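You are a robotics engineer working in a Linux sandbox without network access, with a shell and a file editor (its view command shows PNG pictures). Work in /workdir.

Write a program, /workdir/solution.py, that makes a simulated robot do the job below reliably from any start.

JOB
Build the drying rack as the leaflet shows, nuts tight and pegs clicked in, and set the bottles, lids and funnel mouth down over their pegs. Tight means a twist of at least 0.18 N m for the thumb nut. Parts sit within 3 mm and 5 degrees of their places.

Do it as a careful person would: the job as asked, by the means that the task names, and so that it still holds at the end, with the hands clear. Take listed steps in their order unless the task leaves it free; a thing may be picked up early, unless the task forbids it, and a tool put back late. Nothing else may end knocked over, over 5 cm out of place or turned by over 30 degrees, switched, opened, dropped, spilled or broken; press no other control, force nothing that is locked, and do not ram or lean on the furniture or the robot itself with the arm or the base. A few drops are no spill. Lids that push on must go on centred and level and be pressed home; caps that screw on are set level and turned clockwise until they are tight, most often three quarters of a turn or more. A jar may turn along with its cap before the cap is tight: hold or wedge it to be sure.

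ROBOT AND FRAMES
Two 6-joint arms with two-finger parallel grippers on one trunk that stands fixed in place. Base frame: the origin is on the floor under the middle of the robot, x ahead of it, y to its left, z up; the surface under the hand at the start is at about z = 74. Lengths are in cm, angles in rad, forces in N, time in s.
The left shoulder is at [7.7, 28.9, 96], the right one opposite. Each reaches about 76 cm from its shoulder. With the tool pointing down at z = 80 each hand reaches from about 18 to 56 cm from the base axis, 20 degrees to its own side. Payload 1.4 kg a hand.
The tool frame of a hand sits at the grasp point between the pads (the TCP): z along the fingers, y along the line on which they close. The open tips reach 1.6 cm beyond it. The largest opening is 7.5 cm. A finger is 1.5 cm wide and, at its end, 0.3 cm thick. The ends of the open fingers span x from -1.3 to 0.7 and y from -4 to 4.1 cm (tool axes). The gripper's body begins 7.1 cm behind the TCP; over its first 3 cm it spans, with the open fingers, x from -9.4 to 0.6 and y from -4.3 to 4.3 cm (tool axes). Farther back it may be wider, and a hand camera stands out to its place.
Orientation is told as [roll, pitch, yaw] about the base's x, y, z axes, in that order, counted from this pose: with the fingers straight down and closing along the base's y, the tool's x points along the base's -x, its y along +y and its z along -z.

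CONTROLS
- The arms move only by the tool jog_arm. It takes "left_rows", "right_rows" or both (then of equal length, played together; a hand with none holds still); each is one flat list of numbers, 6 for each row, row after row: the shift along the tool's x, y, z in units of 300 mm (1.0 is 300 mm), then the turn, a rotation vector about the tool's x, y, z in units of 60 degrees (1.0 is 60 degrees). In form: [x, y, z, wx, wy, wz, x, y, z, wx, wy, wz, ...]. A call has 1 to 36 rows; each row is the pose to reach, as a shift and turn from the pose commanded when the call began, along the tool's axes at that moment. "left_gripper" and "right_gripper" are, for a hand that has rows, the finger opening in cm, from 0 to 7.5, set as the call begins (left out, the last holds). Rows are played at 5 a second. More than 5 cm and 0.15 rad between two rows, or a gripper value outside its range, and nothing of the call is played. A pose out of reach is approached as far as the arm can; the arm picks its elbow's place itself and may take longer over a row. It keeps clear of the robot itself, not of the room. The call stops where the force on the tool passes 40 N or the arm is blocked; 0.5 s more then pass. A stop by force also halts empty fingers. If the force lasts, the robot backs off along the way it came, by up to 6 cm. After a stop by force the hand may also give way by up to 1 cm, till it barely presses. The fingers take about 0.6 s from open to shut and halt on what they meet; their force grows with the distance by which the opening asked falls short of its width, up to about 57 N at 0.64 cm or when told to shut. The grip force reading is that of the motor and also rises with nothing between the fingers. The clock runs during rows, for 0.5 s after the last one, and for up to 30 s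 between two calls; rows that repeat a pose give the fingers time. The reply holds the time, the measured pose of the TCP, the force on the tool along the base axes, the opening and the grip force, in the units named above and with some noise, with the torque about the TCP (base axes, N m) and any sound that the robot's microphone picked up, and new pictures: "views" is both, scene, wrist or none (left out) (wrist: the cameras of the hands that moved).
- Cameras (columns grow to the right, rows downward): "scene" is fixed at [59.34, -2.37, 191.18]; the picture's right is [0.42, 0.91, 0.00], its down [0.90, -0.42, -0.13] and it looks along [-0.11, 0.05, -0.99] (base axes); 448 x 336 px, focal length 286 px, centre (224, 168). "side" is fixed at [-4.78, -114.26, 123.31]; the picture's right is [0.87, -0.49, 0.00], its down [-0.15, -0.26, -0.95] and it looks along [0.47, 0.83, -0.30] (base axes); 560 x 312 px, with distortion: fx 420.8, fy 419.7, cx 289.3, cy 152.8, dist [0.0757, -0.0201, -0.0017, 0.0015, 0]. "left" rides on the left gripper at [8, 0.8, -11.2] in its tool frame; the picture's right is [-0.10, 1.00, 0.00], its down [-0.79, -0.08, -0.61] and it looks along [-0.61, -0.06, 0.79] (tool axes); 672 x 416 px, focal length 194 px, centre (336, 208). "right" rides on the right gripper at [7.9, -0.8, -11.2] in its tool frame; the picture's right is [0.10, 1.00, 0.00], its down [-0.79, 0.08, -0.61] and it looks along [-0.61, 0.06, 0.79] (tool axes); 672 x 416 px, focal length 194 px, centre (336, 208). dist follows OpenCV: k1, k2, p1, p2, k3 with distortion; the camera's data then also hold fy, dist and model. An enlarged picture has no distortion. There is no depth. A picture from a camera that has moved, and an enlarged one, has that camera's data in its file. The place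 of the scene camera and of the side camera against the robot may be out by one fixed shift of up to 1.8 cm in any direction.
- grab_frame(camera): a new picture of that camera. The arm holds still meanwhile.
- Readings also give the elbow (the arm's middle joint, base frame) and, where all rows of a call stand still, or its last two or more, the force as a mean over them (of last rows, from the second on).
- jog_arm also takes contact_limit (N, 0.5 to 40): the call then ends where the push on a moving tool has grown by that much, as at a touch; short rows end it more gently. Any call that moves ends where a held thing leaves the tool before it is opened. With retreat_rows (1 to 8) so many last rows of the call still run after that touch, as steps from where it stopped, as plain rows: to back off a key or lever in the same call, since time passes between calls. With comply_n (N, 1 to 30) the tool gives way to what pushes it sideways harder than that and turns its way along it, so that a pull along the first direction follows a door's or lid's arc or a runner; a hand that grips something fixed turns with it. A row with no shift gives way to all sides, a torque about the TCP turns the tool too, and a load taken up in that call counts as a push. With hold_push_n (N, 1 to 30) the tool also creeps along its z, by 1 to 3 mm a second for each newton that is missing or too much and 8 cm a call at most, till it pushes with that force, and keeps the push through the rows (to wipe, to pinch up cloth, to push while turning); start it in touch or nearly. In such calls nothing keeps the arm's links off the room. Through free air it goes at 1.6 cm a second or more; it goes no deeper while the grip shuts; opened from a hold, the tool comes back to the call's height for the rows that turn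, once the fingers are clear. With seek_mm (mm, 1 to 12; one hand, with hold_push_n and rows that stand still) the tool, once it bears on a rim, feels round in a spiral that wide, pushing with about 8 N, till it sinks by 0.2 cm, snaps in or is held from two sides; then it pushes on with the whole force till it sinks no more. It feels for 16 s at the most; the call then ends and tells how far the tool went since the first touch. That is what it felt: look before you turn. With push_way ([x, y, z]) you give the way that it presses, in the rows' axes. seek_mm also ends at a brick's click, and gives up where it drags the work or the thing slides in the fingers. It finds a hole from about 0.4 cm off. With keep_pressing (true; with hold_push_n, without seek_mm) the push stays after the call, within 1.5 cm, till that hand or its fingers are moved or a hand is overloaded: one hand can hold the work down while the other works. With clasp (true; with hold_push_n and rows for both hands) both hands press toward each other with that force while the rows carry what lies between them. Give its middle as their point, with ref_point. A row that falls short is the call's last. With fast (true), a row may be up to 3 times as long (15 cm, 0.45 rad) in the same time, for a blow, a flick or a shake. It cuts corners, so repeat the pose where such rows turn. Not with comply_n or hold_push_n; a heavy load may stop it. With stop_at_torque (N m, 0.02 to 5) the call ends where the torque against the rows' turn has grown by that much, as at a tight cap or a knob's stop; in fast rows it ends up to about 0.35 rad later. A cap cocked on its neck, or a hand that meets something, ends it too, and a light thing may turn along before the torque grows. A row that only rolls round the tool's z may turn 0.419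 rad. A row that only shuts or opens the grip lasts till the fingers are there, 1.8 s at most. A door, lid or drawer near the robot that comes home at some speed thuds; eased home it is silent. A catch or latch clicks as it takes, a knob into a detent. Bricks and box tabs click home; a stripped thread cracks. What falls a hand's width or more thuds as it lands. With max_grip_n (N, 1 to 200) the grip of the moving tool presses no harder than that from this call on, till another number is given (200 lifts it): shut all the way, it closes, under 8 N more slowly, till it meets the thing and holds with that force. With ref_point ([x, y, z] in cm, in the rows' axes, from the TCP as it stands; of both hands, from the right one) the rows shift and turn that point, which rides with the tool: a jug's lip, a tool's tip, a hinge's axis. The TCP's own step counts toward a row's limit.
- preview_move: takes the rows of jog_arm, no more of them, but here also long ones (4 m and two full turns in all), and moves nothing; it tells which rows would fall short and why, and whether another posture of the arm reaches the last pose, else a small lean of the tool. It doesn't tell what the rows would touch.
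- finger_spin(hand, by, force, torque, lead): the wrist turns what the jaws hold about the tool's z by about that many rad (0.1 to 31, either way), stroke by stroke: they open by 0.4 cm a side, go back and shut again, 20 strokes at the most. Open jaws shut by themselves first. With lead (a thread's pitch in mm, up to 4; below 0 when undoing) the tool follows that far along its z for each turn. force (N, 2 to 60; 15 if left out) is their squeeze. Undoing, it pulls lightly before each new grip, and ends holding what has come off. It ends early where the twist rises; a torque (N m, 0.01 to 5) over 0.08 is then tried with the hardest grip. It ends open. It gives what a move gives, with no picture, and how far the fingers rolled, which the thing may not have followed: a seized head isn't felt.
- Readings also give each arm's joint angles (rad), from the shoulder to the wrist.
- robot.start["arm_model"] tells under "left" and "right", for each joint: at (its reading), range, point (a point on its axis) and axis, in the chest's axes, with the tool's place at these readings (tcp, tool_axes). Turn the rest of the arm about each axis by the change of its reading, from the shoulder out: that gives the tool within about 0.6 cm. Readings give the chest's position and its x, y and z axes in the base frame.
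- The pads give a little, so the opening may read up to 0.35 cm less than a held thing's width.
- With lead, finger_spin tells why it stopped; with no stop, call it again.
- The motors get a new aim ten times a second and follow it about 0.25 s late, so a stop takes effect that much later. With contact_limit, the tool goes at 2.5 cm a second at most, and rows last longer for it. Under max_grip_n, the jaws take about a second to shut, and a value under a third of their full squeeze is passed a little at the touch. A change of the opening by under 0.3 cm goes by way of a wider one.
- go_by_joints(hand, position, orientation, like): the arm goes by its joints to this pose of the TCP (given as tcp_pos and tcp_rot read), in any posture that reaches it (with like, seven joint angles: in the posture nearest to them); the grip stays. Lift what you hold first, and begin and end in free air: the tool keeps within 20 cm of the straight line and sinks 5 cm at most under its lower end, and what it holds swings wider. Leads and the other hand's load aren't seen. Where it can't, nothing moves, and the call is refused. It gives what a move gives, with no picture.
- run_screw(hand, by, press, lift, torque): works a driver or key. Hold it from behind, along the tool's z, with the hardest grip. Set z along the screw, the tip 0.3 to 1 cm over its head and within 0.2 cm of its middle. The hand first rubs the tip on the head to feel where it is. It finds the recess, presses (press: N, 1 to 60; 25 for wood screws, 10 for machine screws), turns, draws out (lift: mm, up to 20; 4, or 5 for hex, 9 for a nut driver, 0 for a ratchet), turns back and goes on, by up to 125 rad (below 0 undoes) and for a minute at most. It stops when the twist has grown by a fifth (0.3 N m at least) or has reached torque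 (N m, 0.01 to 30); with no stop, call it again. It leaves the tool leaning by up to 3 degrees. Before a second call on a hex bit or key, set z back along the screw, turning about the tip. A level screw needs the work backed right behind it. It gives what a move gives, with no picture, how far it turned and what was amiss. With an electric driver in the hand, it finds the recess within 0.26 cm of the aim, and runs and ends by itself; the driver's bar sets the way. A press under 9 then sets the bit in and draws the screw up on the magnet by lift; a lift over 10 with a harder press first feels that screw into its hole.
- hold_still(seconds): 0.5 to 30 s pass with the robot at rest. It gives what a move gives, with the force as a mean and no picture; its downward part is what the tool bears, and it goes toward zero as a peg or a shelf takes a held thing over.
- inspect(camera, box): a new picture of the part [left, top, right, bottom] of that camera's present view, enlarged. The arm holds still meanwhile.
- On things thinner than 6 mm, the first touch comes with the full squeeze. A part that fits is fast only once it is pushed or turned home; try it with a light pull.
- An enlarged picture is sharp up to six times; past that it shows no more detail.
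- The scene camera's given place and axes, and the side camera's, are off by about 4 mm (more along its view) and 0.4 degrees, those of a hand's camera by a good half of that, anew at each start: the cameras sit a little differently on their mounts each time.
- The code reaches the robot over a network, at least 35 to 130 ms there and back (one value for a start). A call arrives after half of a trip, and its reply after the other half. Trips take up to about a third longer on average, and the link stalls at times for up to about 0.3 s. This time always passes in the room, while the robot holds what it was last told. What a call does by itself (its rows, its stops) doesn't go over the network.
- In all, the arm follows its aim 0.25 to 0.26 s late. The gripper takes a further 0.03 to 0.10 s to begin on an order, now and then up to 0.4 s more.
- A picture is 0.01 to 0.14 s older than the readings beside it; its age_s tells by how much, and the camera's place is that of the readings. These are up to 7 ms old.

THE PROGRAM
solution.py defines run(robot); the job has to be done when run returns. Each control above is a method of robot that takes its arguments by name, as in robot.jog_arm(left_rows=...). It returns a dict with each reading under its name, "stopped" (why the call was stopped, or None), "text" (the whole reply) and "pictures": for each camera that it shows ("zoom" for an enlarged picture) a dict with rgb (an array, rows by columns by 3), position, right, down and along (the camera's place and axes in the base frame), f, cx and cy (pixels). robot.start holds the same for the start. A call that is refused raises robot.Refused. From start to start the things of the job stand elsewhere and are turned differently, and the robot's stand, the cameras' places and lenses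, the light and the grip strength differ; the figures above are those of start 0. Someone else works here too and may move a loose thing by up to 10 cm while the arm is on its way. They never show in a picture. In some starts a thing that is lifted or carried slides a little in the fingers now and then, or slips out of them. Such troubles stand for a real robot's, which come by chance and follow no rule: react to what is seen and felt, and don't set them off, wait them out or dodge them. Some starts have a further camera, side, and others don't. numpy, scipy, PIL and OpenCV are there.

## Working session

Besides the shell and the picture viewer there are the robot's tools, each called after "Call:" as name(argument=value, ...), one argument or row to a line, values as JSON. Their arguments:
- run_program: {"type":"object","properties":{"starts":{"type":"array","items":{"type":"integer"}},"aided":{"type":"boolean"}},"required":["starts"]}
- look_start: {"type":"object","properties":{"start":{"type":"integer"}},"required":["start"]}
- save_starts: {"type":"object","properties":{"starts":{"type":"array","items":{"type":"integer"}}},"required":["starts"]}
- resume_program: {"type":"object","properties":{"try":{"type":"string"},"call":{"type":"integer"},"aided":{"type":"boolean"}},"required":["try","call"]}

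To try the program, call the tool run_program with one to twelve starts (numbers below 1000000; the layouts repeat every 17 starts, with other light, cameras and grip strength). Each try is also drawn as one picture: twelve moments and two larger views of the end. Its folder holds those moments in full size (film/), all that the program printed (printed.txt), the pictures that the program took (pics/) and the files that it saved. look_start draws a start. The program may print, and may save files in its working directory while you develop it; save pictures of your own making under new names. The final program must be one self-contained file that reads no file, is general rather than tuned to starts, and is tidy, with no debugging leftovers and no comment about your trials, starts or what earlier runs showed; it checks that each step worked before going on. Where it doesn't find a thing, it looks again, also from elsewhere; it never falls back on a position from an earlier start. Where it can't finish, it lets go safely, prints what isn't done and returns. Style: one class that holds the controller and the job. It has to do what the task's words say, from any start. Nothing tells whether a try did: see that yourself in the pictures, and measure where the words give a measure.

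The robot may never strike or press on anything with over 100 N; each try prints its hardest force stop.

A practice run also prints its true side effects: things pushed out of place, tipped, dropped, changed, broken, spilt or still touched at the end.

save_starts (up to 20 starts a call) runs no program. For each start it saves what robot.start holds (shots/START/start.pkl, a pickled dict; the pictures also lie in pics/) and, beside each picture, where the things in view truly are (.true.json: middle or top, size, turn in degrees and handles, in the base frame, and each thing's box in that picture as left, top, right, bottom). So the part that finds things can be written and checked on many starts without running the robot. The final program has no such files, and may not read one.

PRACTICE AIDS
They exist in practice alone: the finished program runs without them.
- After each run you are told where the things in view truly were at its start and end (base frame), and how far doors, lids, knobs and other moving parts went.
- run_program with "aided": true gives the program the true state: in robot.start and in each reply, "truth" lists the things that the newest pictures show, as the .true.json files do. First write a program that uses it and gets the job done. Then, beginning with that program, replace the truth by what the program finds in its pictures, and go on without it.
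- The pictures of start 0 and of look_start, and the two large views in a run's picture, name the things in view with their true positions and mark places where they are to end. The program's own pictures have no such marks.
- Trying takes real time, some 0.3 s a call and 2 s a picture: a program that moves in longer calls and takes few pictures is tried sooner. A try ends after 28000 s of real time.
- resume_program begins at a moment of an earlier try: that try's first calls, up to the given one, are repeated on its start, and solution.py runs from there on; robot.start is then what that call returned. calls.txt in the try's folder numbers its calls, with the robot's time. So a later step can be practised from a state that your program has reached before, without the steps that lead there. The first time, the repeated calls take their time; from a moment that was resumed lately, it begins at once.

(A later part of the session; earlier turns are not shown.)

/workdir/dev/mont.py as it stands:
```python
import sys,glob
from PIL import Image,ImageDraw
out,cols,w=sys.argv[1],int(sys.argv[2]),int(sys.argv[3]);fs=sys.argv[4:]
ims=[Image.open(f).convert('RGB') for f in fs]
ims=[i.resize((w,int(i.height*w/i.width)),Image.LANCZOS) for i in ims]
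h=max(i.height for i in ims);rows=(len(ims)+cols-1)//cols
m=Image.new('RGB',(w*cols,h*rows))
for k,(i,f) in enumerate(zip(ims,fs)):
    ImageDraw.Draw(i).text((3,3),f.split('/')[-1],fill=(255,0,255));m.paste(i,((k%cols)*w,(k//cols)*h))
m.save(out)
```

```bash
cd /workdir && cat src/17_shapes.py | sed -n 60,155p; for s in 61 62 63 64 65 66 67 68 69 70 71 72; do echo "== $s"; awk '/STEP 10/{f=1} f' runs/051_start$s/out.txt | grep -E "middle|set down|STEP" | awk '/STEP/{printf "\n%s %s ", $4,$5} /set down/{sd=$0} /middle/{sub(/.*set down /,"",sd); sub(/.*middle /,""); printf "sd %s mid %s | ", substr(sd,1,20), $0}'; echo; done
```

```text
TRAYS = {"deck": (0, 4.8, 0), "block": (-2.7, 0, 0)}  # the middle of the tray that each lies on, in its frame
COUNTS = {"funnel": 1, "lid": 3, "bottle": 3, "nut": 2, "short peg": 3, "long peg": 4}
BULGES = {"deck": 1.0, "funnel": 1.0, "lid": 1.3, "bottle": 4.8, "nut": 1.0, "short peg": 1.5, "long peg": 1.5}  # along a part
STEPS = ([("deck", (0, 0, 0))] + [("nut", hole) for hole in STUD_HOLES] + [("long peg", hole) for hole in LONG_HOLES]
         + [("short peg", hole) for hole in SHORT_HOLES] + [("funnel", LONG_HOLES[3])]
         + [("bottle", hole) for hole in LONG_HOLES[:3]] + [("lid", hole) for hole in SHORT_HOLES])
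DECK_HEIGHT = 2.8  # of the seated deck's top over the table

# The merit that a fit must have: of the pan, the deck or the block, of a part seen from afar, and of one seen from close by.
PLAIN = 0.56
SURE = {"funnel": 0.33, "lid": 0.35, "bottle": 0.35, "nut": 0.35, "short peg": 0.4, "long peg": 0.3}
CLOSE = {"deck": 0.4, "funnel": 0.3, "lid": 0.3, "bottle": 0.25, "nut": 0.3, "short peg": 0.27, "long peg": 0.2}

# The things' shapes, each made of convex pieces.
STEM = lathe((0, 0.37), (0.11, 0.465), (1.05, 0.465))
COLLAR = lathe((1.0, 0.95), (1.9, 0.95), (2.2, 0.45))
TRAY = ([box((-17.3, 17.3), (-12.3, 12.3), (0, 0.6))]
        + [box((-17.3, 17.3), (12.3 * side, 11.9 * side), (0, 0.9)) for side in (1, -1)]
        + [box((17.3 * side, 16.9 * side), (-12.3, 12.3), (0, 0.9)) for side in (1, -1)])
CHOCKS = [box((-13.2, -8.4), (y - 0.2, y + 0.2), (0.5, 0.85)) for y in (-9.25, -5.95, -1.65, 1.65, 5.95, 9.25)]  # for the bottles
OPEN_TIPS = [solid([(x, side * (3.786 + y), z) for z, thick, back in ((1.6, 0.256, -0.62), (-0.6, 0.655, -2.47))
                    for x in (0.52, back) for y in (0, thick)]) for side in (1, -1)]
SHAPES = {
    "pan": shape([-0.8, -0.8, -0.8], basin(34, 15.6, 2.5, 2.0, 0.3), crisp_above=1.8),
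    "stud": shape([0, 0, 0], lathe((2.0, 0.4), (4.0, 0.4), sides=8)),
    "deck": shape([-1.2, 2.4, -1.2], box((-15.8, 15.8), (-6.38, 6.38), (-1.2, 0)), box((-2.1, 2.1), (-1, 0), (0, 2)),
                  holes=[hole + (0.46,) for hole in STUD_HOLES] + [hole + (0.485,) for hole in LONG_HOLES + SHORT_HOLES]),
    "block": shape([1.5, 0, -1.5], box((-4.19, 4.19), (-9.81, 9.81), (-1.33, 0)), holes=[hole + (0.52,) for hole in BLOCK_HOLES]),
    "deck tray": shape([0, 0, 0], *TRAY),
    "block tray": shape([0, 0, 0], *TRAY, *CHOCKS),
    "leaflet": shape([0, 0, 0], solid([(x, y, z) for x, z in ((0, 0), (14.7, 26.6), (16, 0)) for y in (-21.2, 21.2)])),
    "plan": shape([-0.8, -0.8, -0.8], solid([(0.485 * slope + thick, y, 0.875 * slope) for slope in (1.4, 8.3)
                                             for y in (-18, -2.5) for thick in (0, 0.05)])),  # printed on the leaflet
    "stand": shape([0, 0, 0], box((-16, 16.3), (-43, 43), (70, 86.1)),
                   *[lathe((85, 6.9), (96, 7.1), (105, 5.3), sides=12, at=(6, y, 0)) for y in (-30, 30)]),
    "nut": shape([-0.7, -0.7, -0.7], lathe((0, 0.8), (0.55, 0.8)), lathe((0.5, 1.385), (1.6, 1.385)),
                 holes=[(0, 0, 1.6, 0.42)]),
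    "long peg": shape([0, 0, 0], STEM, COLLAR, lathe((2.1, 0.445), (6.51, 0.4), (6.75, 0.28)), holes=[(0, 0, 1.9, -0.95)]),
    "short peg": shape([0.8, 0.4, -1.2], STEM, COLLAR, lathe((2.1, 0.46), (3.0, 0.385), (3.28, 0.27)),
                       holes=[(0, 0, 1.9, -0.95)]),
    "bottle": shape([-2.5, 0.5, 2.0], lathe((0, 1.475), (1.14, 1.475)),
                    lathe((1.04, 1.475), (2.04, 2.1), (8.58, 2.09), (8.8, 1.8))),
    "funnel": shape([1.6, -1.0, -0.6], lathe((0, 2.8), (0.58, 2.71), (3.6, 0.845)), lathe((3.5, 0.845), (6.6, 0.742))),
    "lid": shape([-1.0, -0.6, 1.6], lathe((0, 1.77), (2.52, 1.77), (2.68, 1.64))),
    "fingertips": shape([-0.8, -0.8, -0.8], *OPEN_TIPS, crisp_above=-0.3),
}

# The hand in the tool frame. The profile of a finger is its thickness and its back edge along z.
PROFILE = ((1.6, 0.26, -0.62), (0.9, 0.39, -1.2), (0.0, 0.55, -1.97), (-1.0, 0.8, -2.85), (-2.2, 1.2, -4.2),
           (-3.5, 1.7, -6.2), (-4.6, 2.2, -8.6), (-5.4, 2.4, -9.6), (-7.0, 2.4, -9.6))
FINGER = [solid([(x, y, z) for z, thick, back in part for x in (0.52, back) for y in (0, thick)])
          for part in (PROFILE[:5], PROFILE[4:])]
PALM = box((-9.6, 0.6), (-4.3, 4.3), (-8.3, -7.0))
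WRIST = lathe((-19, 3.2), (-8.3, 2.9), sides=12, at=(-4.4, 0, 0))
TIP_POINTS, ROOT_POINTS = (np.array([(x, y, z) for z, thick, back in part for y in (0, thick)
                                     for x in np.linspace(0.52, back, 2 + int(-back * density))])
                           for part, density in ((PROFILE[:4], 1.3), (PROFILE[4:], 0.5)))
CAMERA_POINTS = np.array([(x, y, z) for y in (-1.9, 0, 1.9) for x, z in
                          ((9.8, -12.1), (8.8, -10.9), (8.6, -13.2), (7.4, -11.7), (5, -11.6), (2.5, -11.6), (0, -11.6))])
BODY_POINTS = np.vstack([skin(PALM, 2.2), skin(WRIST, 2.6), CAMERA_POINTS])
SIGHT_LINE = np.linspace([8, 0, -11.2], [0, 0, 2.5], 14)[2:-4]  # from the camera toward the fingertips
OUTPOSTS = np.vstack([PALM.corners, WRIST.corners[::2], CAMERA_POINTS[[0, 2, 7, 14, 16]]]
                     + [[(x, side * (3.75 + thick), z) for z, thick, back in PROFILE[::2] for x in (0.52, back)]
                        for side in (1, -1)])

# Where a part may be pinched: from and to which height, and its radius there.
BANDS = {"deck": [(0.1, 2.0, 0.5)], "nut": [(0.5, 1.6, 1.37)], "long peg": [(2.3, 6.4, 0.43), (1.0, 1.9, 0.95)],
         "short peg": [(2.2, 3.05, 0.42), (1.0, 1.9, 0.95)], "bottle": [(2.2, 8.6, 2.1)], "funnel": [(3.8, 6.5, 0.79)],
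         "lid": [(0.0, 2.5, 1.77)]}
PAD_SPOTS = ((-0.25, 0, 0.2), (-0.1, 0, 0.7), (-0.05, 0, 1.1), (0.2, 0, 1.3), (-0.3, 0, 1.3))  # where a pinch is centred
TILTS = np.r_[np.arange(-180, -60, 15), np.arange(-60, 46, 7.5), 49, 52, 55, np.arange(60, 180, 15)] * DEG  # against a part
LEANS = {"funnel": 18 * DEG, "long peg": 6.5 * DEG}  # of a lying part's axis
WIDE, NARROW = 2.2, 1.0  # how far the fingers open beyond a part's width
STRAINED = 9.0  # the cost of a move from which another way is looked for
REGRIP = 1.5  # the drawback of putting a part down on its way

# Screwing, pressing and setting down.
PITCH = 0.125  # of the studs' thread
NUT_REST = 0.7  # how far above the deck a nut rests before it is turned
FREE_RUN = 32.0  # how far a nut turns at least before it meets the deck
TIGHT = 0.42  # the twist in N m that a nut must resist; up to 0.15 of it is the arm's own friction
CLICK = 13  # the push that clicks in a peg as a rule
PRESSES = ((7, 0), (10, 0), (CLICK, 0), (15, 0), (15, -0.4), (15, 0.4), (19, 0), (24, 0))  # on a peg: force, and sway of its top
LAG = 9.2  # how far a command may lie beyond the tool before the robot takes the arm for blocked
COVERS = {"bottle": 5.75, "funnel": 5.75, "lid": 2.3}  # the height of the peg that a part goes over
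ASTRAY = (0.16, 0.18, 0.2, 0.22, 0.25)  # seen farther from its place than this, try by try, a cover is set anew


def lying_poses(kind, place, floor, count):
    """A part lying on a floor with its middle over a place, pointing this many ways, toward the robot first."""
    form, lean, poses = SHAPES[kind], LEANS.get(kind, 0.0), []
    for yaw in np.pi + np.arange(count) * 2 * np.pi / count:
        pose = along([0, 0, 0], turn(yaw * UP) @ [np.cos(lean), 0, -np.sin(lean)])
        pose[:3, 3] = np.r_[place - pose[:2, 2] * form.length / 2, floor - carry(pose, form.corners)[:, 2].min()]
        poses.append(pose)
    return poses
== 61

10 funnel sd [ 0.01 0.06 -0. 0.2  mid [-0.13 0.14 3.26] [-0.03 0.19] | sd [ 0.05 0.03 -0.02 0. mid [-0.05 -0.03 3.29] [-0.04 -0.05] | 
11 bottle sd [ 0.05 -0.08 0.29 -0 mid [ 0.12 -0.02 4.34] [0.02 0.12] | 
12 bottle sd [-0.02 -0.01 0.12 0. mid [-0.12 0.03 4.37] [-0.12 0.05] | 
13 bottle sd [-0.04 0.18 0.26 0.0 mid [ 0.16 -0.12 4.33] [-0.11 -0.17] | sd [ 0.03 -0.02 0.31 -0 mid [-0.1 -0.02 4.4 ] [-0.05 -0.09] | 
14 lid sd [ 0.09 -0. 0.12 0.07 mid [ 0.07 -0. 1.38] [ 0.07 -0.01] | 
15 lid sd [-0.01 -0.02 0.05 0. mid [0.01 0.01 1.37] [0.01 0. ] | 
16 lid 
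16 lid sd [-0.02 0.04 0.13 0.1 mid [0.07 0.01 1.36] [-0.01 0.07] | 
== 62

10 funnel sd [ 0.05 -0.04 0.18 -0 mid [0.02 0.04 3.28] [0.05 0.01] | 
11 bottle sd [-0.02 -0.02 0.1 -0. mid [-0.09 0.06 4.39] [ 0.04 -0.1 ] | 
12 bottle sd [ 0.01 -0.08 0.23 -0 mid [-0.13 0.06 4.39] [-0.13 0.06] | 
13 bottle 
13 bottle sd [-0.01 -0.02 -0.12 - mid [-0.06 0.07 4.34] [ 0.07 -0.06] | 
14 lid sd [-0.02 0.03 0.15 -0. mid [-0.07 0.01 1.34] [-0.04 0.06] | 
15 lid sd [ 0.1 0.02 0.06 0.39 mid [0.16 0.02 1.37] [0.16 0.04] | sd [-0.05 -0.02 0.09 -0 mid [-0.07 -0.09 1.36] [-0.06 -0.1 ] | 
16 lid sd [ 0.06 0.08 0.11 0.1 mid [-0.06 -0.16 1.37] [0.01 0.17] | sd [ 0.07 -0.05 0. -0.0 mid [-0.01 0.01 1.33] [-0.02 0.01] | 
== 63

10 funnel sd [-0.03 -0.02 0.02 0. mid [-0.02 -0.02 3.28] [-0.03 0. ] | 
11 bottle sd [ 0.09 0.05 0.06 -0. mid [0.08 0.01 4.37] [0.08 0.01] | 
12 bottle sd [-0. 0.04 0.16 0.23  mid [-0.06 0.03 4.39] [-0.07 -0.02] | 
13 bottle sd [ 0.02 -0.08 0.06 -0 mid [-0.12 0.06 4.39] [-0.12 -0.05] | 
14 lid sd [ 0.04 0.01 0.18 -0. mid [0.08 0.07 1.37] [0.08 0.07] | 
15 lid sd [ 0.05 -0.02 0.14 -0 mid [0.06 0.09 1.38] [0.08 0.08] | 
16 lid sd [ 0.02 -0. 0.22 -0.0 mid [ 0.01 -0.04 1.37] [-0.04 0.01] | 
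== 64

10 funnel sd [ 0.03 0.12 0.11 0.5 mid [-0.05 0.09 3.3 ] [0.03 0.1 ] | 
11 bottle sd [ 0.11 -0.07 0.09 -0 mid [ 0.17 -0.02 4.39] [ 0.07 -0.15] | sd [ 0.06 0.02 0.3 -0.1 mid [0.06 0.03 4.43] [ 0.07 -0. ] | 
12 bottle sd [-0.04 0. 0.14 -0.04 mid [-0.2 0.09 4.37] [-0.21 -0.04] | sd [-0.03 0.18 -0.02 0. mid [-0.07 0.08 4.4 ] [0.02 0.1 ] | 
13 bottle sd [-0.05 0.02 0.03 0.1 mid [-0.32 0.07 4.36] [-0.27 -0.18] | sd [ 0.02 -0. 0.2 -0.37 mid [ 0.06 -0.04 4.41] [ 0. -0.07] | 
14 lid sd [ 0.01 0.05 0.06 0.0 mid [-0.02 -0.02 1.37] [-0.01 -0.03] | 
15 lid sd [-0.04 0.04 0.1 0.13 mid [-0.06 0.02 1.39] [-0.06 0.03] | 
16 lid sd [-0. 0.05 0.1 -0.03  mid [-0.09 0.07 1.37] [-0. 0.11] | 
== 65

10 funnel sd [ 0.04 -0.06 0.19 -0 mid [0.04 0.01 3.27] [ 0.03 -0.02] | 
11 bottle sd [-0.01 -0.06 0.07 0. mid [-0.12 0.01 4.39] [-0.1 0.07] | 
12 bottle sd [-0.02 0.05 0.2 -0.0 mid [-0.03 0. 4.42] [-0.02 0.02] | 
13 bottle sd [-0.07 0.05 0.1 0.19 mid [-0.2 0.09 4.39] [-0.22 -0.03] | sd [ 0.19 -0.16 0.56 -0 mid [0.25 0.04 4.42] [ 0.17 -0.19] | sd [-0.07 0.01 0.21 -0. mid [-0.05 -0.08 4.42] [-0.1 0. ] | 
14 lid sd [ 0. -0. 0.06 -0.03  mid [-0.03 0.02 1.35] [-0.01 0.03] | 
15 lid sd [ 0.03 -0.02 0.06 0. mid [ 0.12 -0.08 1.38] [ 0.12 -0.07] | 
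16 lid sd [ 0.13 -0.12 0.06 -0 mid [0.04 0.13 1.36] [0.12 0.06] | 
== 66

10 funnel sd [ 0.07 0.04 0.08 -0. mid [0.03 0.17 3.28] [0.13 0.11] | sd [-0.05 -0.01 0.01 0. mid [-0.08 -0.01 3.29] [-0.06 -0.05] | 
11 bottle sd [ 0.02 -0.11 0.1 0.0 mid [ 0.01 -0.16 4.36] [ 0.04 -0.16] | sd [-0.12 0.01 0.13 -0. mid [-0.03 -0.01 4.41] [-0.03 0. ] | 
12 bottle sd [ 0.02 0.03 0.1 -0.1 mid [0.05 0.05 4.29] [0.05 0.05] | 
13 bottle sd [ 0.03 0.04 0.11 -0. mid [-0.01 0.09 4.39] [-0.03 0.09] | 
14 lid sd [-0.01 0.02 0.09 -0. mid [0. 0.04 1.37] [0.01 0.03] | 
15 lid sd [-0.03 0.03 0.06 0.2 mid [ 0.04 -0. 1.38] [ 0.04 -0.01] | 
16 lid sd [ 0.04 0.02 0.16 -0. mid [-0. -0.03 1.35] [-0.02 0.01] | 
== 67

10 funnel sd [-0.1 0.01 0.22 -0.0 mid [-0.13 -0.07 3.3 ] [-0.15 0.03] | 
11 bottle sd [ 0.11 -0.05 0.28 -0 mid [-0. 0.02 4.39] [0. 0.02] | 
12 bottle sd [-0.04 0.03 0.11 -0. mid [-0.09 -0.02 4.35] [-0.09 -0.02] | 
13 bottle 
13 bottle sd [ 0.02 0.04 0.05 0.2 mid [-0.13 -0.03 4.4 ] [-0.11 0.08] | 
14 lid sd [ 0.08 -0.05 0.07 -0 mid [ 0.04 -0.02 1.38] [ 0.03 -0.02] | 
15 lid sd [-0. -0.06 0.16 -0.1 mid [-0.02 -0.07 1.38] [-0.03 -0.07] | 
16 lid sd [ 0. 0.03 0.23 0.34  mid [-0.26 0.01 1.37] [0.18 0.19] | sd [-0.1 -0.13 0.14 -0. mid [-0.27 0.08 1.35] [-0.25 -0.12] | sd [ 0.03 -0.01 0.23 0. mid [-0. 0.13 1.37] [-0.13 -0.03] | 
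== 68

10 funnel sd [ 0.05 0.04 0.05 0.1 mid [0.08 0.1 3.29] [0.12 0.04] | 
11 bottle sd [-0.04 0.03 0.01 0.1 mid [0.1 0.14 4.35] [-0.14 0.1 ] | sd [ 0. 0.04 0.05 -0.15 mid [0. 0.05 4.41] [0.01 0.05] | 
12 bottle sd [-0.03 -0.04 -0.01 - mid [-0.11 -0.01 4.4 ] [-0.11 -0.03] | 
13 bottle sd [-0.12 0.05 -0.11 -0 mid [ 0.02 -0.11 4.37] [-0.11 -0.03] | 
14 lid sd [ 0.02 0.02 0.13 -0. mid [0.05 0.03 1.38] [0.06 0.03] | 
15 lid sd [-0.03 0.01 0.07 0.2 mid [-0.06 -0.03 1.38] [-0.06 -0.01] | 
16 lid sd [-0.03 0.04 0.23 -0. mid [0.02 0.09 1.36] [0.08 0.04] | 
== 69

10 funnel sd [ 0.07 0.06 0.11 -0. mid [0. 0.17 3.27] [0.12 0.12] | sd [ 0.02 -0.07 0.2 -0. mid [-0.09 -0.08 3.3 ] [-0.05 -0.11] | 
11 bottle sd [ 0.03 0.04 0.22 -0. mid [-0.22 0.02 4.35] [ 0.2 -0.1] | sd [ 0.03 0.03 0.05 0.1 mid [0.04 0.06 4.4 ] [0.06 0.03] | 
12 bottle sd [-0.01 -0.06 0.05 -0 mid [-0.01 0.02 4.38] [-0.02 -0. ] | 
13 bottle sd [-0.05 0.03 -0.05 -0 mid [0.02 0.04 4.33] [ 0.04 -0.02] | 
14 lid sd [ 0.06 -0.03 0.15 0. mid [ 0.05 -0.01 1.38] [ 0.04 -0.02] | 
15 lid sd [ 0.03 -0.03 0.06 0. mid [ 0.05 -0.01 1.37] [ 0.04 -0.02] | 
16 lid sd [ 0.08 -0.06 0.08 -0 mid [-0.16 -0.03 1.37] [-0.13 0.1 ] | sd [ 0. 0. 0.04 -0.09 - mid [0.1 0.16 1.35] [0.01 0.18] | sd [-0. -0.03 0.15 -0.2 mid [-0.03 0.05 1.36] [-0.05 -0.04] | 
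== 70

10 funnel sd [ 0.07 -0.06 0.14 -0 mid [ 0.13 -0.04 3.31] [ 0.08 -0.1 ] | 
11 bottle sd [-0.02 0.03 0.18 0.3 mid [0.03 0.1 4.39] [-0.1 0.03] | 
12 bottle 
12 bottle sd [ 0.06 0. -0.04 -0.4 mid [-0.07 0.01 4.35] [0.06 0.04] | 
13 bottle sd [-0.02 -0.02 -0.07 - mid [ 0.08 -0.08 4.35] [-0.07 -0.09] | 
14 lid sd [-0.03 0.01 0.05 0.1 mid [-0.03 -0.02 1.37] [-0.03 -0.02] | 
15 lid sd [ 0.04 -0.04 0.11 -0 mid [ 0.08 -0.05 1.38] [ 0.08 -0.05] | 
16 lid sd [-0.08 0.08 0.05 -0. mid [-0.13 0.02 1.36] [-0.09 0.1 ] | 
== 71

10 funnel sd [ 0.02 0.02 0.1 0.1  mid [0.06 0.02 3.3 ] [ 0.06 -0.01] | 
11 bottle sd [ 0.21 0.03 0.01 0.0 mid [-0.01 -0.2 4.36] [0.2 0.01] | sd [ 0.03 0.01 0.12 0.1 mid [0.05 0.01 4.42] [0.05 0. ] | 
12 bottle sd [ 0. 0.01 0.15 -0.05 mid [0.16 0.09 4.33] [-0.05 -0.18] | sd [0. 0.03 0.05 0. 0.0 mid [ 0.04 -0.03 4.42] [-0. -0.05] | 
13 bottle sd [-0.04 -0.04 0.16 -0 mid [-0.18 0.28 4.35] [-0.14 0.3 ] | sd [-0.03 0.02 0.14 -0. mid [-0.24 -0.01 4.38] [-0.13 -0.2 ] | sd [-0.02 -0.01 0.03 0. mid [-0.19 0.08 4.39] [-0.2 -0.05] | sd [ 0. -0.04 0.05 -0.0 mid [-0.11 -0.07 4.4 ] [-0.05 -0.12] | 
14 lid sd [-0. -0.03 0.28 -0.1 mid [-0.06 0.08 1.38] [-0.09 0.04] | 
15 lid sd [-0.03 -0. 0.13 -0.0 mid [ 0.08 -0.02 1.37] [ 0.07 -0.03] | 
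16 lid sd [ 0.04 0.03 0.08 0.1 mid [ 0.14 -0.07 1.35] [ 0.05 -0.15] | 
== 72

10 funnel sd [-0.03 0.03 0.09 -0. mid [-0.1 0.05 3.3 ] [-0.03 0.11] | 
11 bottle sd [-0.01 0.16 0.32 0.6 mid [ 0.09 -0.13 4.39] [-0.02 0.15] | 
12 bottle sd [ 0.03 0.05 0.18 0.1 mid [-0.1 0.07 4.32] [-0.12 -0.01] | 
13 bottle sd [ 0.07 -0.08 0.04 -0 mid [-0.04 0.03 4.35] [ 0.05 -0.01] | 
14 lid sd [ 0.03 0.04 0.09 0.2 mid [0.05 0.09 1.38] [-0. 0.11] | 
15 lid sd [ 0.11 0.03 0.06 -0. mid [0.1 0.05 1.37] [0.1 0.04] | 
16 lid sd [ 0.06 -0. 0.23 -0.2 mid [ 0.05 -0.02 1.38] [ 0.03 -0.05] | 
```

```bash
cd /workdir && awk '/STEP 13/{f=1} f' runs/051_start61/out.txt | grep -v 'True \[\| False \[\|still there\|~\|travel\|trim\|again\|SAVED\|held \|examine\|shut\|at grasp' | cut -c1-170 | head -90; cat src/55_survey.py
```

```text
[1657s #950] STEP 13 bottle
[1657s #950] move bottle right 2.1 final [ 44.45 -33.3 76.84] [[-0.71 0. -0.71] [ 0.42 0. 5.44]]
[1680s #962] (140) gauge bottle score 0.6 76 moved [-0.16 0.16 -0.06 -0.05 0.51 1.57]
[1680s #962] move bottle right 1.9 final [ 44.22 -32.75 80.48] [[-0.7 -0.01 -0.71] [ 0.52 0.02 5.24]]
[1689s #966] (141) rack deck score 0.68 412 moved [ 0.2 0.06 0.3 -0.42 -0.53 0.22]
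[1689s #966] (142) gauge bottle score 0.65 76 moved [-0. -0.05 -0.03 -0.55 0.06 0.18]
[1689s #966] miss 6.95 [ 0.48 0.27 1.46 0.66 -1.39 0.31]
[1693s #969] (143) rack deck score 0.67 435 moved [-0.14 -0.05 -0.17 0.39 0.11 -0.16]
[1693s #969] (144) gauge bottle score 0.82 76 moved [-0.03 0.63 -0.08 4.16 0.24 -0.23]
[1693s #969] miss 1.2 [ 0.06 -0.58 0.13 -3.44 -0.49 -0.29]
[1698s #973] set down [-0.04 0.18 0.26 0.08 -0.19 0.26]
[1704s #979] (145) rack deck score 0.65 386 moved [ 0.29 0.08 0.14 -0.32 -0.13 0.01]
[1704s #979] (146) check bottle score 0.85 59 moved [ 0.06 -0.12 -0.55 1.74 1.49 0. ]
[1704s #979] sits bottle [-0.03 -0.21 -0.25] [2.31 1.18]
[1704s #979] middle [ 0.16 -0.12 4.33] [-0.11 -0.17]
[1704s #979] move bottle right 0.3 final [55.66 3.84 76.78] [[ 0.61 0. -0.79] [-0.32 0. 4.88]]
[1724s #990] (149) gauge bottle score 0.44 66 moved [ 0.02 0.12 -0.04 -0.23 0.47 -0.12]
[1724s #990] move bottle right 0.1 final [55.25 3.4 80.03] [[ 0.61 -0. -0.79] [-0.53 -0.02 4.98]]
[1733s #994] (150) rack deck score 0.54 633 moved [-0.42 -0.06 -0.14 0.23 0.11 0.1 ]
[1733s #994] (151) gauge bottle score 0.52 60 moved [ 0.01 -0. 0.01 -0.27 0.26 -0.06]
[1733s #994] miss 6.95 [-0.36 0.03 -0.12 0.71 -0.15 0.02]
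[1736s #997] (152) rack deck score 0.59 506 moved [-0.08 -0.1 -0.12 -0.07 0.35 -0.04]
[1736s #997] (153) gauge bottle score 0.44 62 moved [-0.02 -0.01 -0. -0.01 -0.05 -0.09]
[1736s #997] miss 1.2 [ 0.09 -0.01 0.11 0.15 0.25 -0.13]
[1740s #999] set down [ 0.03 -0.02 0.31 -0.16 -0.43 -0.04]
[1745s #1005] (154) rack deck score 0.66 378 moved [ 0.06 0.09 0.13 0.25 -0.45 0.12]
[1745s #1005] (155) check bottle score 0.49 82 moved [-0.07 -0.05 -0.2 -0.29 0.75 -0.18]
[1745s #1005] sits bottle [-0.18 -0.01 -0. ] [ 1.04 -0.14]
[1745s #1005] middle [-0.1 -0.02 4.4 ] [-0.05 -0.09]
[1745s #1005] STEP 14 lid
[1745s #1005] move lid left 0.3 final [34.5 16.42 74.22] [[ 0.38 0. -0.92] [-0.31 0. 2.34]]
[1772s #1018] (158) gauge lid score 0.69 78 moved [ 0.14 -0.04 0.01 -0.29 -0.9 -0.08]
[1772s #1018] move lid left 0.0 final [34.61 16.5 77.39] [[ 0.37 -0. -0.93] [-0.43 -0.02 2.38]]
[1779s #1022] (159) rack deck score 0.65 359 moved [ 0.16 -0.02 -0.15 -0.26 0.31 -0.36]
[1779s #1022] (160) gauge lid score 0.73 79 moved [-0.03 0. 0.02 0.11 0.43 0.13]
[1779s #1022] miss 3.5 [ 0.28 0.05 -0.07 -0.31 -0.21 -0.35]
[1782s #1025] (161) rack deck score 0.55 234 moved [ 0. -0.04 -0.02 -0.07 0.18 -0.04]
[1782s #1025] (162) gauge lid score 0.69 78 moved [ 0.01 0.01 -0. 0.14 -0.44 0.01]
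[1782s #1025] miss 1.2 [-0.04 0.06 0. -0.31 0.53 -0.02]
[1787s #1029] set down [ 0.09 -0. 0.12 0.07 -0.23 -0.17]
[1792s #1035] (163) rack deck score 0.65 247 moved [ 0.01 -0.01 0.09 -0.03 -0.32 0.01]
[1792s #1035] (164) check lid score 0.75 110 moved [-0.08 -0.05 0.04 -0.26 -0.04 -0.51]
[1792s #1035] sits lid [ 0.02 -0. 0.09] [0.04 0.06]
[1792s #1035] middle [ 0.07 -0. 1.38] [ 0.07 -0.01]
[1792s #1035] STEP 15 lid
[1792s #1035] move lid left 0.3 final [62.61 48. 74.73] [[ 0.5 0. -0.87] [-0.32 0. 2.3 ]]
[1800s #1037] move lid left 0.4 final [62.65 48. 74.5 ] [[ 0.61 0. -0.79] [-0.32 0. 2.26]]
[1819s #1048] (168) gauge lid score 0.72 89 moved [-0.04 -0.11 0.05 -0.02 0.18 0.17]
[1819s #1048] move lid left 0.1 final [62.63 47.99 78.05] [[ 0.61 -0. -0.79] [-0.21 -0.01 2.11]]
[1828s #1052] (169) rack deck score 0.58 348 moved [-0.07 0.06 -0.11 0.33 0.45 0.12]
[1828s #1052] (170) gauge lid score 0.75 89 moved [-0.06 0. 0.02 -0.21 0.16 0.1 ]
[1828s #1052] miss 3.5 [-0.06 0.03 -0.14 0.43 0.39 -0.09]
[1832s #1055] (171) rack deck score 0.48 149 moved [ 0.07 0.02 -0.01 0.01 0.03 0.08]
[1832s #1055] (172) gauge lid score 0.65 92 moved [ 0.03 0.01 -0. 0.18 -0.44 0.06]
[1832s #1055] miss 1.2 [ 0.25 -0.17 0.19 -0.64 0.08 0.23]
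[1834s #1056] set down [-0.01 -0.02 0.05 0.01 -0.18 -0.2 ]
[1840s #1062] (173) rack deck score 0.52 154 moved [-0.03 -0.01 0.09 -0.14 -0.24 -0.04]
[1840s #1062] (174) check lid score 0.85 110 moved [-0.09 -0.04 0.03 -0.18 0.28 0.39]
[1840s #1062] sits lid [-0.04 0.01 0.06] [ 0.38 -0.07]
[1840s #1062] middle [0.01 0.01 1.37] [0.01 0. ]
[1840s #1062] STEP 16 lid
[1840s #1062] move lid left 1.1 final [73.99 30.01 74.07] [[ 0.79 0. -0.62] [-0.31 0. 2.18]]
[1864s #1077] (178) gauge lid score 0.69 101 moved [-0.29 0.03 -0.33 0.1 2.8 0.16]
[1864s #1077] move lid left 0.2 final [73.81 30. 76.97] [[ 0.82 0. -0.58] [-0.1 -0.01 2.65]]
[1874s #1081] (179) rack deck score 0.45 196 moved [-0.01 -0.01 -0.12 0.19 0.2 0.01]
[1874s #1081] (180) gauge lid score 0.59 100 moved [-0.01 0.02 0.05 -0.96 -1.78 0.17]
[1874s #1081] miss 3.5 [-0.15 -0.07 -0.28 1.25 2.28 -0.14]
[1877s #1084] (181) rack deck score 0.43 68 moved [ 0.05 -0.02 0.01 -0.07 0.11 -0.32]
[1877s #1084] (182) gauge lid score 0.69 100 moved [-0.02 0. 0. -0.02 0.31 0.27]
[1877s #1084] miss 1.2 [ 0.22 -0.1 0.25 -0.22 -0.29 -0.32]
[1882s #1088] set down [ 0.07 -0.01 0.13 0.17 -0.22 -0.27]
[1887s #1094] (183) rack deck score 0.24 81 moved [-0.36 0.19 0.11 -0.03 -0.33 -0.08]
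[1890s #1097] (184) rack deck score 0.16 138 moved [-0.46 0.29 0.15 -0.07 -0.35 -0.03]
[1892s #1100] (185) rack deck score 0.13 173 moved [-0.46 0.52 0.19 -0.22 -0.09 -0.38]
[1894s #1103] (186) rack deck score 0.06 351 moved [-1.34 -0.58 0.27 0.79 -0.68 0.49]
[1894s #1103] MISHAP the rack is not where it was
[1968s #1173] search block 0.704
[1968s #1173] STEP 16 lid
[1968s #1173] move lid right 0.2 final [48.73 -0.04 76.81] [[ 0.26 0. -0.97] [-0.29 0. 2.38]]
[2006s #1189] (190) gauge lid score 0.7 66 moved [ 0.14 0.11 0.39 0.5 -0.8 0.06]
[2006s #1189] move lid right 1.6 final [48.49 -0.21 80.11] [[ 0.24 0. -0.97] [-0.38 0.01 1.87]]
[2015s #1193] (191) rack deck score 0.75 180 moved [ 0.02 0.07 0.04 -0.08 -0.32 -0.13]
[2015s #1193] (192) gauge lid score 0.64 75 moved [-0. -0.03 0.02 -0.63 0.45 0.05]
[2015s #1193] miss 3.5 [ 0.17 0.29 0.46 0.97 -1.2 -0.11]
[2018s #1196] (193) rack deck score 0.71 119 moved [-0.03 -0.03 0.05 -0.03 -0.11 -0.08]
[2018s #1196] (194) gauge lid score 0.65 75 moved [ 0. 0. -0. -0.04 0.02 0.01]
[2018s #1196] miss 1.2 [-0.02 -0.08 -0.22 -0.1 -0.25 -0.25]
[2021s #1197] set down [-0.02 0.04 0.13 0.12 -0.02 0.29]
[2026s #1203] (195) rack deck score 0.82 125 moved [ 0.01 -0.01 0.03 -0.03 -0.19 0.14]
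[2026s #1203] (196) check lid score 0.78 110 moved [ 0.09 0.07 -0.15 0.49 0.47 -0.29]
    # ------------------------------------------------------------------ looking the table over

    def scene_pictures(self, middle):
        """Enlarged pictures of the scene camera that cover the table round a point."""
        corners = np.array(list(itertools.product((-15, 15), (-15, 15), (0,))))
        return [self.look(None, middle + [x, y, 0] + corners) for x, y in itertools.product((-12, 14), (-42, -14, 14, 42))]

    def hand_pictures(self, arm):
        """A wide picture of a hand's camera, and two enlarged ones of the half that the hand leaves free."""
        return [self.look(arm)] + [self.look(arm, box=[left, 20, left + 336, 228]) for left in (15, 321)]

    def tour(self, arm, middle):
        """The pictures that a hand takes at its stations, which differ a little from round to round."""
        side, groups = SIDE[arm.name], []
        for ahead, beside, height, yaw, tilt in np.array(STATIONS) + (0, 1, -1)[self.rounds % 3] * np.array([2, 4, 0, 25, 0]):
            place = [max(middle[0] + ahead, 26), middle[1] + side * beside, height]
            tilts = turn(np.arange(tilt, 50, 5)[:, None] * [0, -DEG, 0])
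            tools = frame(place, turn(side * yaw * DEG * UP) @ tilts @ FINGERS_DOWN)
            joints, room = self.inverse(arm.name, tools)
            if (room > 0.08).any():
                self.follow(arm, [joints[room > 0.08][0]], grip=7.5, rest=4)
                groups.append(self.hand_pictures(arm))
        self.park(arm)
        return groups

    def find_leaflet(self, views, overview):
        """The leaflet, known by the plan that is printed on it. It stands somewhere behind the pan."""
        plan, fits = Record(kind="plan", pose=None), []
        green = cv2.GaussianBlur(overview[0] @ SHAPES["deck"].tint.astype(np.float32), (0, 0), 10)
        behind = GRID - self.pan.pose[:2, 3]
        for row, column in peaks(green * (behind[..., 0] > 12) * (np.abs(behind[..., 1]) < 30), 16, 3, 0.1):
            place = np.r_[GRID[row, column], TABLE]
            shown = self.best_views(views, place + [-1, 0, 4], 5)
            fits += [self.locate(plan, level(*(place + [back, 10.2, 0])), spread(1.8, 1e-3, 1e-3, 0.12), shown, 6, 0.1)
                     for back in (-3, -7)]
        fit = max(fits, key=self.merit, default=None)
        self.log("leaflet", np.array([self.merit(one) for one in fits]), fit and fit.pose[:3, 3] - self.pan.pose[:3, 3])
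        if fit is not None and self.merit(fit) > 0.22:
            pose = fit.pose
        else:  # the hands keep clear of the room right behind the pan
            pose = level(*(self.pan.pose[:3, 3] + [16, 0, 0]))
        self.things.append(Record(kind="leaflet", state="fixed", pose=pose))

    def look_round(self, middle):
        """Pictures of the table round a point, in groups by the camera's pose."""
        groups = [[self.look()] + self.scene_pictures(middle)]
        for arm in self.arms.values():
            groups += self.tour(arm, middle)
        self.rounds += 1
        return groups

    def search(self, kind, groups, height, least=0.38):
        """The pose of the pan, the deck or the block in the first group of pictures that shows it well, or in the best."""
        best = Record(score=0.0, points=0)
        for group in groups:
            if self.merit(best) < PLAIN:
                best = max([best, *self.landmark_fits(kind, group, height)], key=self.merit)
        self.log("search", kind, self.merit(best))
        return level(*best.pose[:2, 3], height, yaw_of(best.pose)) if self.merit(best) > least else None

    def survey(self):
        """Calibrates the arms and the cameras, and finds everything on the table."""
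        for arm in self.arms.values():
            self.follow(arm, [PARKED * [SIDE[arm.name], 1, 1, 1, 1, 1]], grip=0.3)
        self.things = self.things[:1]
        pose = self.search("pan", [[self.look()]], TABLE, PLAIN)
        if pose is None:
            pose = self.search("pan", self.look_round(np.array([45, 0, TABLE])), TABLE)
        if pose is None:
            raise Mishap("the pan was not found")
        self.pan = Record(kind="pan", state="placed", pose=pose)
        self.things.append(self.pan)
        groups = self.look_round(pose[:3, 3])
        views = sum(groups, [])
        for arm in self.arms.values():
            self.sight_fingertips(arm, [view for view in views if view.arm is arm])
        for view in views:
            view.eye = self.eye(view)
        deck, block = (Record(kind=kind, state="loose", pose=self.search(kind, groups, LANDMARK_HEIGHTS[kind])) for kind in TRAYS)
        if deck.pose is None:
            raise Mishap("the deck was not found")
        self.things += [thing for thing in (deck, block) if thing.pose is not None]
        for shift, spin in ((1.0, 2.5 * DEG), (0.3, 0.4 * DEG)):
            sightings = [one for group in groups for one in self.sight_landmarks(
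                group[:1] if shift == 1 and group[0].arm else group, *((shift, spin) if group[0].arm else (0.3, 0.003)))]
            self.calibrate(sightings)
            self.log("calibrated", len(sightings), [np.degrees(arm.offsets) for arm in self.arms.values()])
            for view in views:
                view.eye = self.eye(view)
        self.things += [Record(kind=thing.kind + " tray", state="fixed",
                               pose=level(*carry(thing.pose, TRAYS[thing.kind])[:2], TABLE, yaw_of(thing.pose)))
                        for thing in self.things if thing.kind in TRAYS]
        self.things += [Record(kind="stud", state="placed", pose=self.pan.pose @ frame(hole)) for hole in STUD_HOLES]
        self.find_leaflet(views, self.overview([view for group in groups for view in group[1:]], TABLE + 1.3))
        self.find_all_parts(views)
        self.deck = deck
        self.save("survey", views)

    def move_rack(self, step):
        for thing in self.things:
            if thing.state in ("started", "placed"):
                thing.pose = step @ thing.pose

    def riders(self, thing):
        """What is fast to the seated deck, and so shows where it is."""
        return [other for other in self.things if thing is self.deck and thing.state == other.state == "placed"
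                and other.kind in ("pan", "long peg", "short peg")]

    def find_again(self, thing, groups):
        """The pose of the pan, the deck or the block, where it was or elsewhere. A loose one may have landed askew."""
        views = [view for group in groups for view in (group[:1] if group[0].arm else group[1:])]
        loose, fits = thing.state == "loose", []
        fit = self.locate(thing, thing.pose, spread(0.5, 0.002, 0.05, 0.02), views, 5, 0.07, riders=self.riders(thing))
        self.log("again", thing.kind, self.merit(fit), difference(fit.pose, thing.pose))
        if self.merit(fit) > (PLAIN if loose else 0.22):
            return fit.pose
        things, self.things = self.things, [other for other in self.things if other.state == "fixed"]
        pose, self.things = self.search(thing.kind, groups, LANDMARK_HEIGHTS[thing.kind] if loose else thing.pose[2, 3]), things
        if pose is not None and not loose:
            return pose @ level(0, 0, 0, np.pi * (pose[0, 1] * thing.pose[0, 1] < 0))
        if pose is not None:
            fits = [self.locate(thing, raised(pose, rise), spread(0.4, 0.03, 0.6, 0.02), views, 6, 0.07) for rise in (0, 1.5, 3)]
        fit = max([fit] + fits, key=self.merit)
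        if self.merit(fit) < 0.22 and thing.kind != "block":
            raise Mishap(f"the {thing.kind} was not found")
        return fit.pose

    def still_there(self, thing, views):
        """Whether a part is about where it was last known to be. One that has left its seat counts as loose."""
        shown = self.best_views(views, carry(thing.pose, BULGES[thing.kind] * UP), 5, thing)
        fit = self.locate(thing, thing.pose, spread(0.3, 0.04), shown, 4, 0.07)
        step = difference(fit.pose, thing.pose)
        self.log("still there", thing.kind, thing.state, self.merit(fit), fit.points, step * [1, 1, 1, 57, 57, 57])
        if thing.state == "placed":
            if fit.points < 100 or (self.merit(fit) > 0.5 * SURE[thing.kind] and np.abs(step * [1, 1, 1, 5, 5, 0]).max() < 0.7):
                return True
        thing.state = "loose"
        self.refit(thing, fit.pose)
        return self.merit(fit) - self.distrust(thing) > 0.9 * SURE[thing.kind]

    def take_stock(self, step):
        """Looks the table over again, and finds anew all that is not fast on the rack."""
        groups = self.look_round(self.pan.pose[:3, 3])
        views = sum(groups, [])
        base = self.deck if self.deck.state == "placed" else self.pan
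        self.move_rack(self.find_again(base, groups) @ invert(base.pose))
        for thing in self.things:
            if thing.kind in TRAYS and thing.state == "loose":
                thing.pose = self.find_again(thing, groups)
        for thing in list(self.things):
            movable = thing.kind in COVERS or (thing.kind in COUNTS and thing.state == "loose")
            if movable and not self.still_there(thing, views):
                self.things = [other for other in self.things if other is not thing]
        if step and self.missing(STEPS[step][0]):  # it may have dropped into its place
            thing = Record(kind=STEPS[step][0], state="loose", pose=raised(self.deck.pose @ self.place(step), 0.2))
            known = [other.pose for other in self.things if other.kind == thing.kind]
            if all(np.linalg.norm((pose - thing.pose)[:2, 3]) > 2 for pose in known) and self.still_there(thing, views):
                self.things.append(thing)
        self.find_all_parts(views)
        self.save(f"stock{self.rounds}", views)
```

```bash
cd /workdir && grep -E "check bottle" runs/051_start61/out.txt | cut -c1-120; python3 dev/mont.py /tmp/m.png 3 520 runs/051_start61/dbg/{128,137,155,154,183,196}.jpg
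```

```text
[1612s #924] (128) check bottle score 0.84 64 moved [ 0. 0.07 -0.45 -1.55 -0.02 -0.07]
[1657s #950] (137) check bottle score 0.58 85 moved [-0.12 0.03 -0.11 0.06 0.62 -0.13]
[1704s #979] (146) check bottle score 0.85 59 moved [ 0.06 -0.12 -0.55 1.74 1.49 0. ]
[1745s #1005] (155) check bottle score 0.49 82 moved [-0.07 -0.05 -0.2 -0.29 0.75 -0.18]
```

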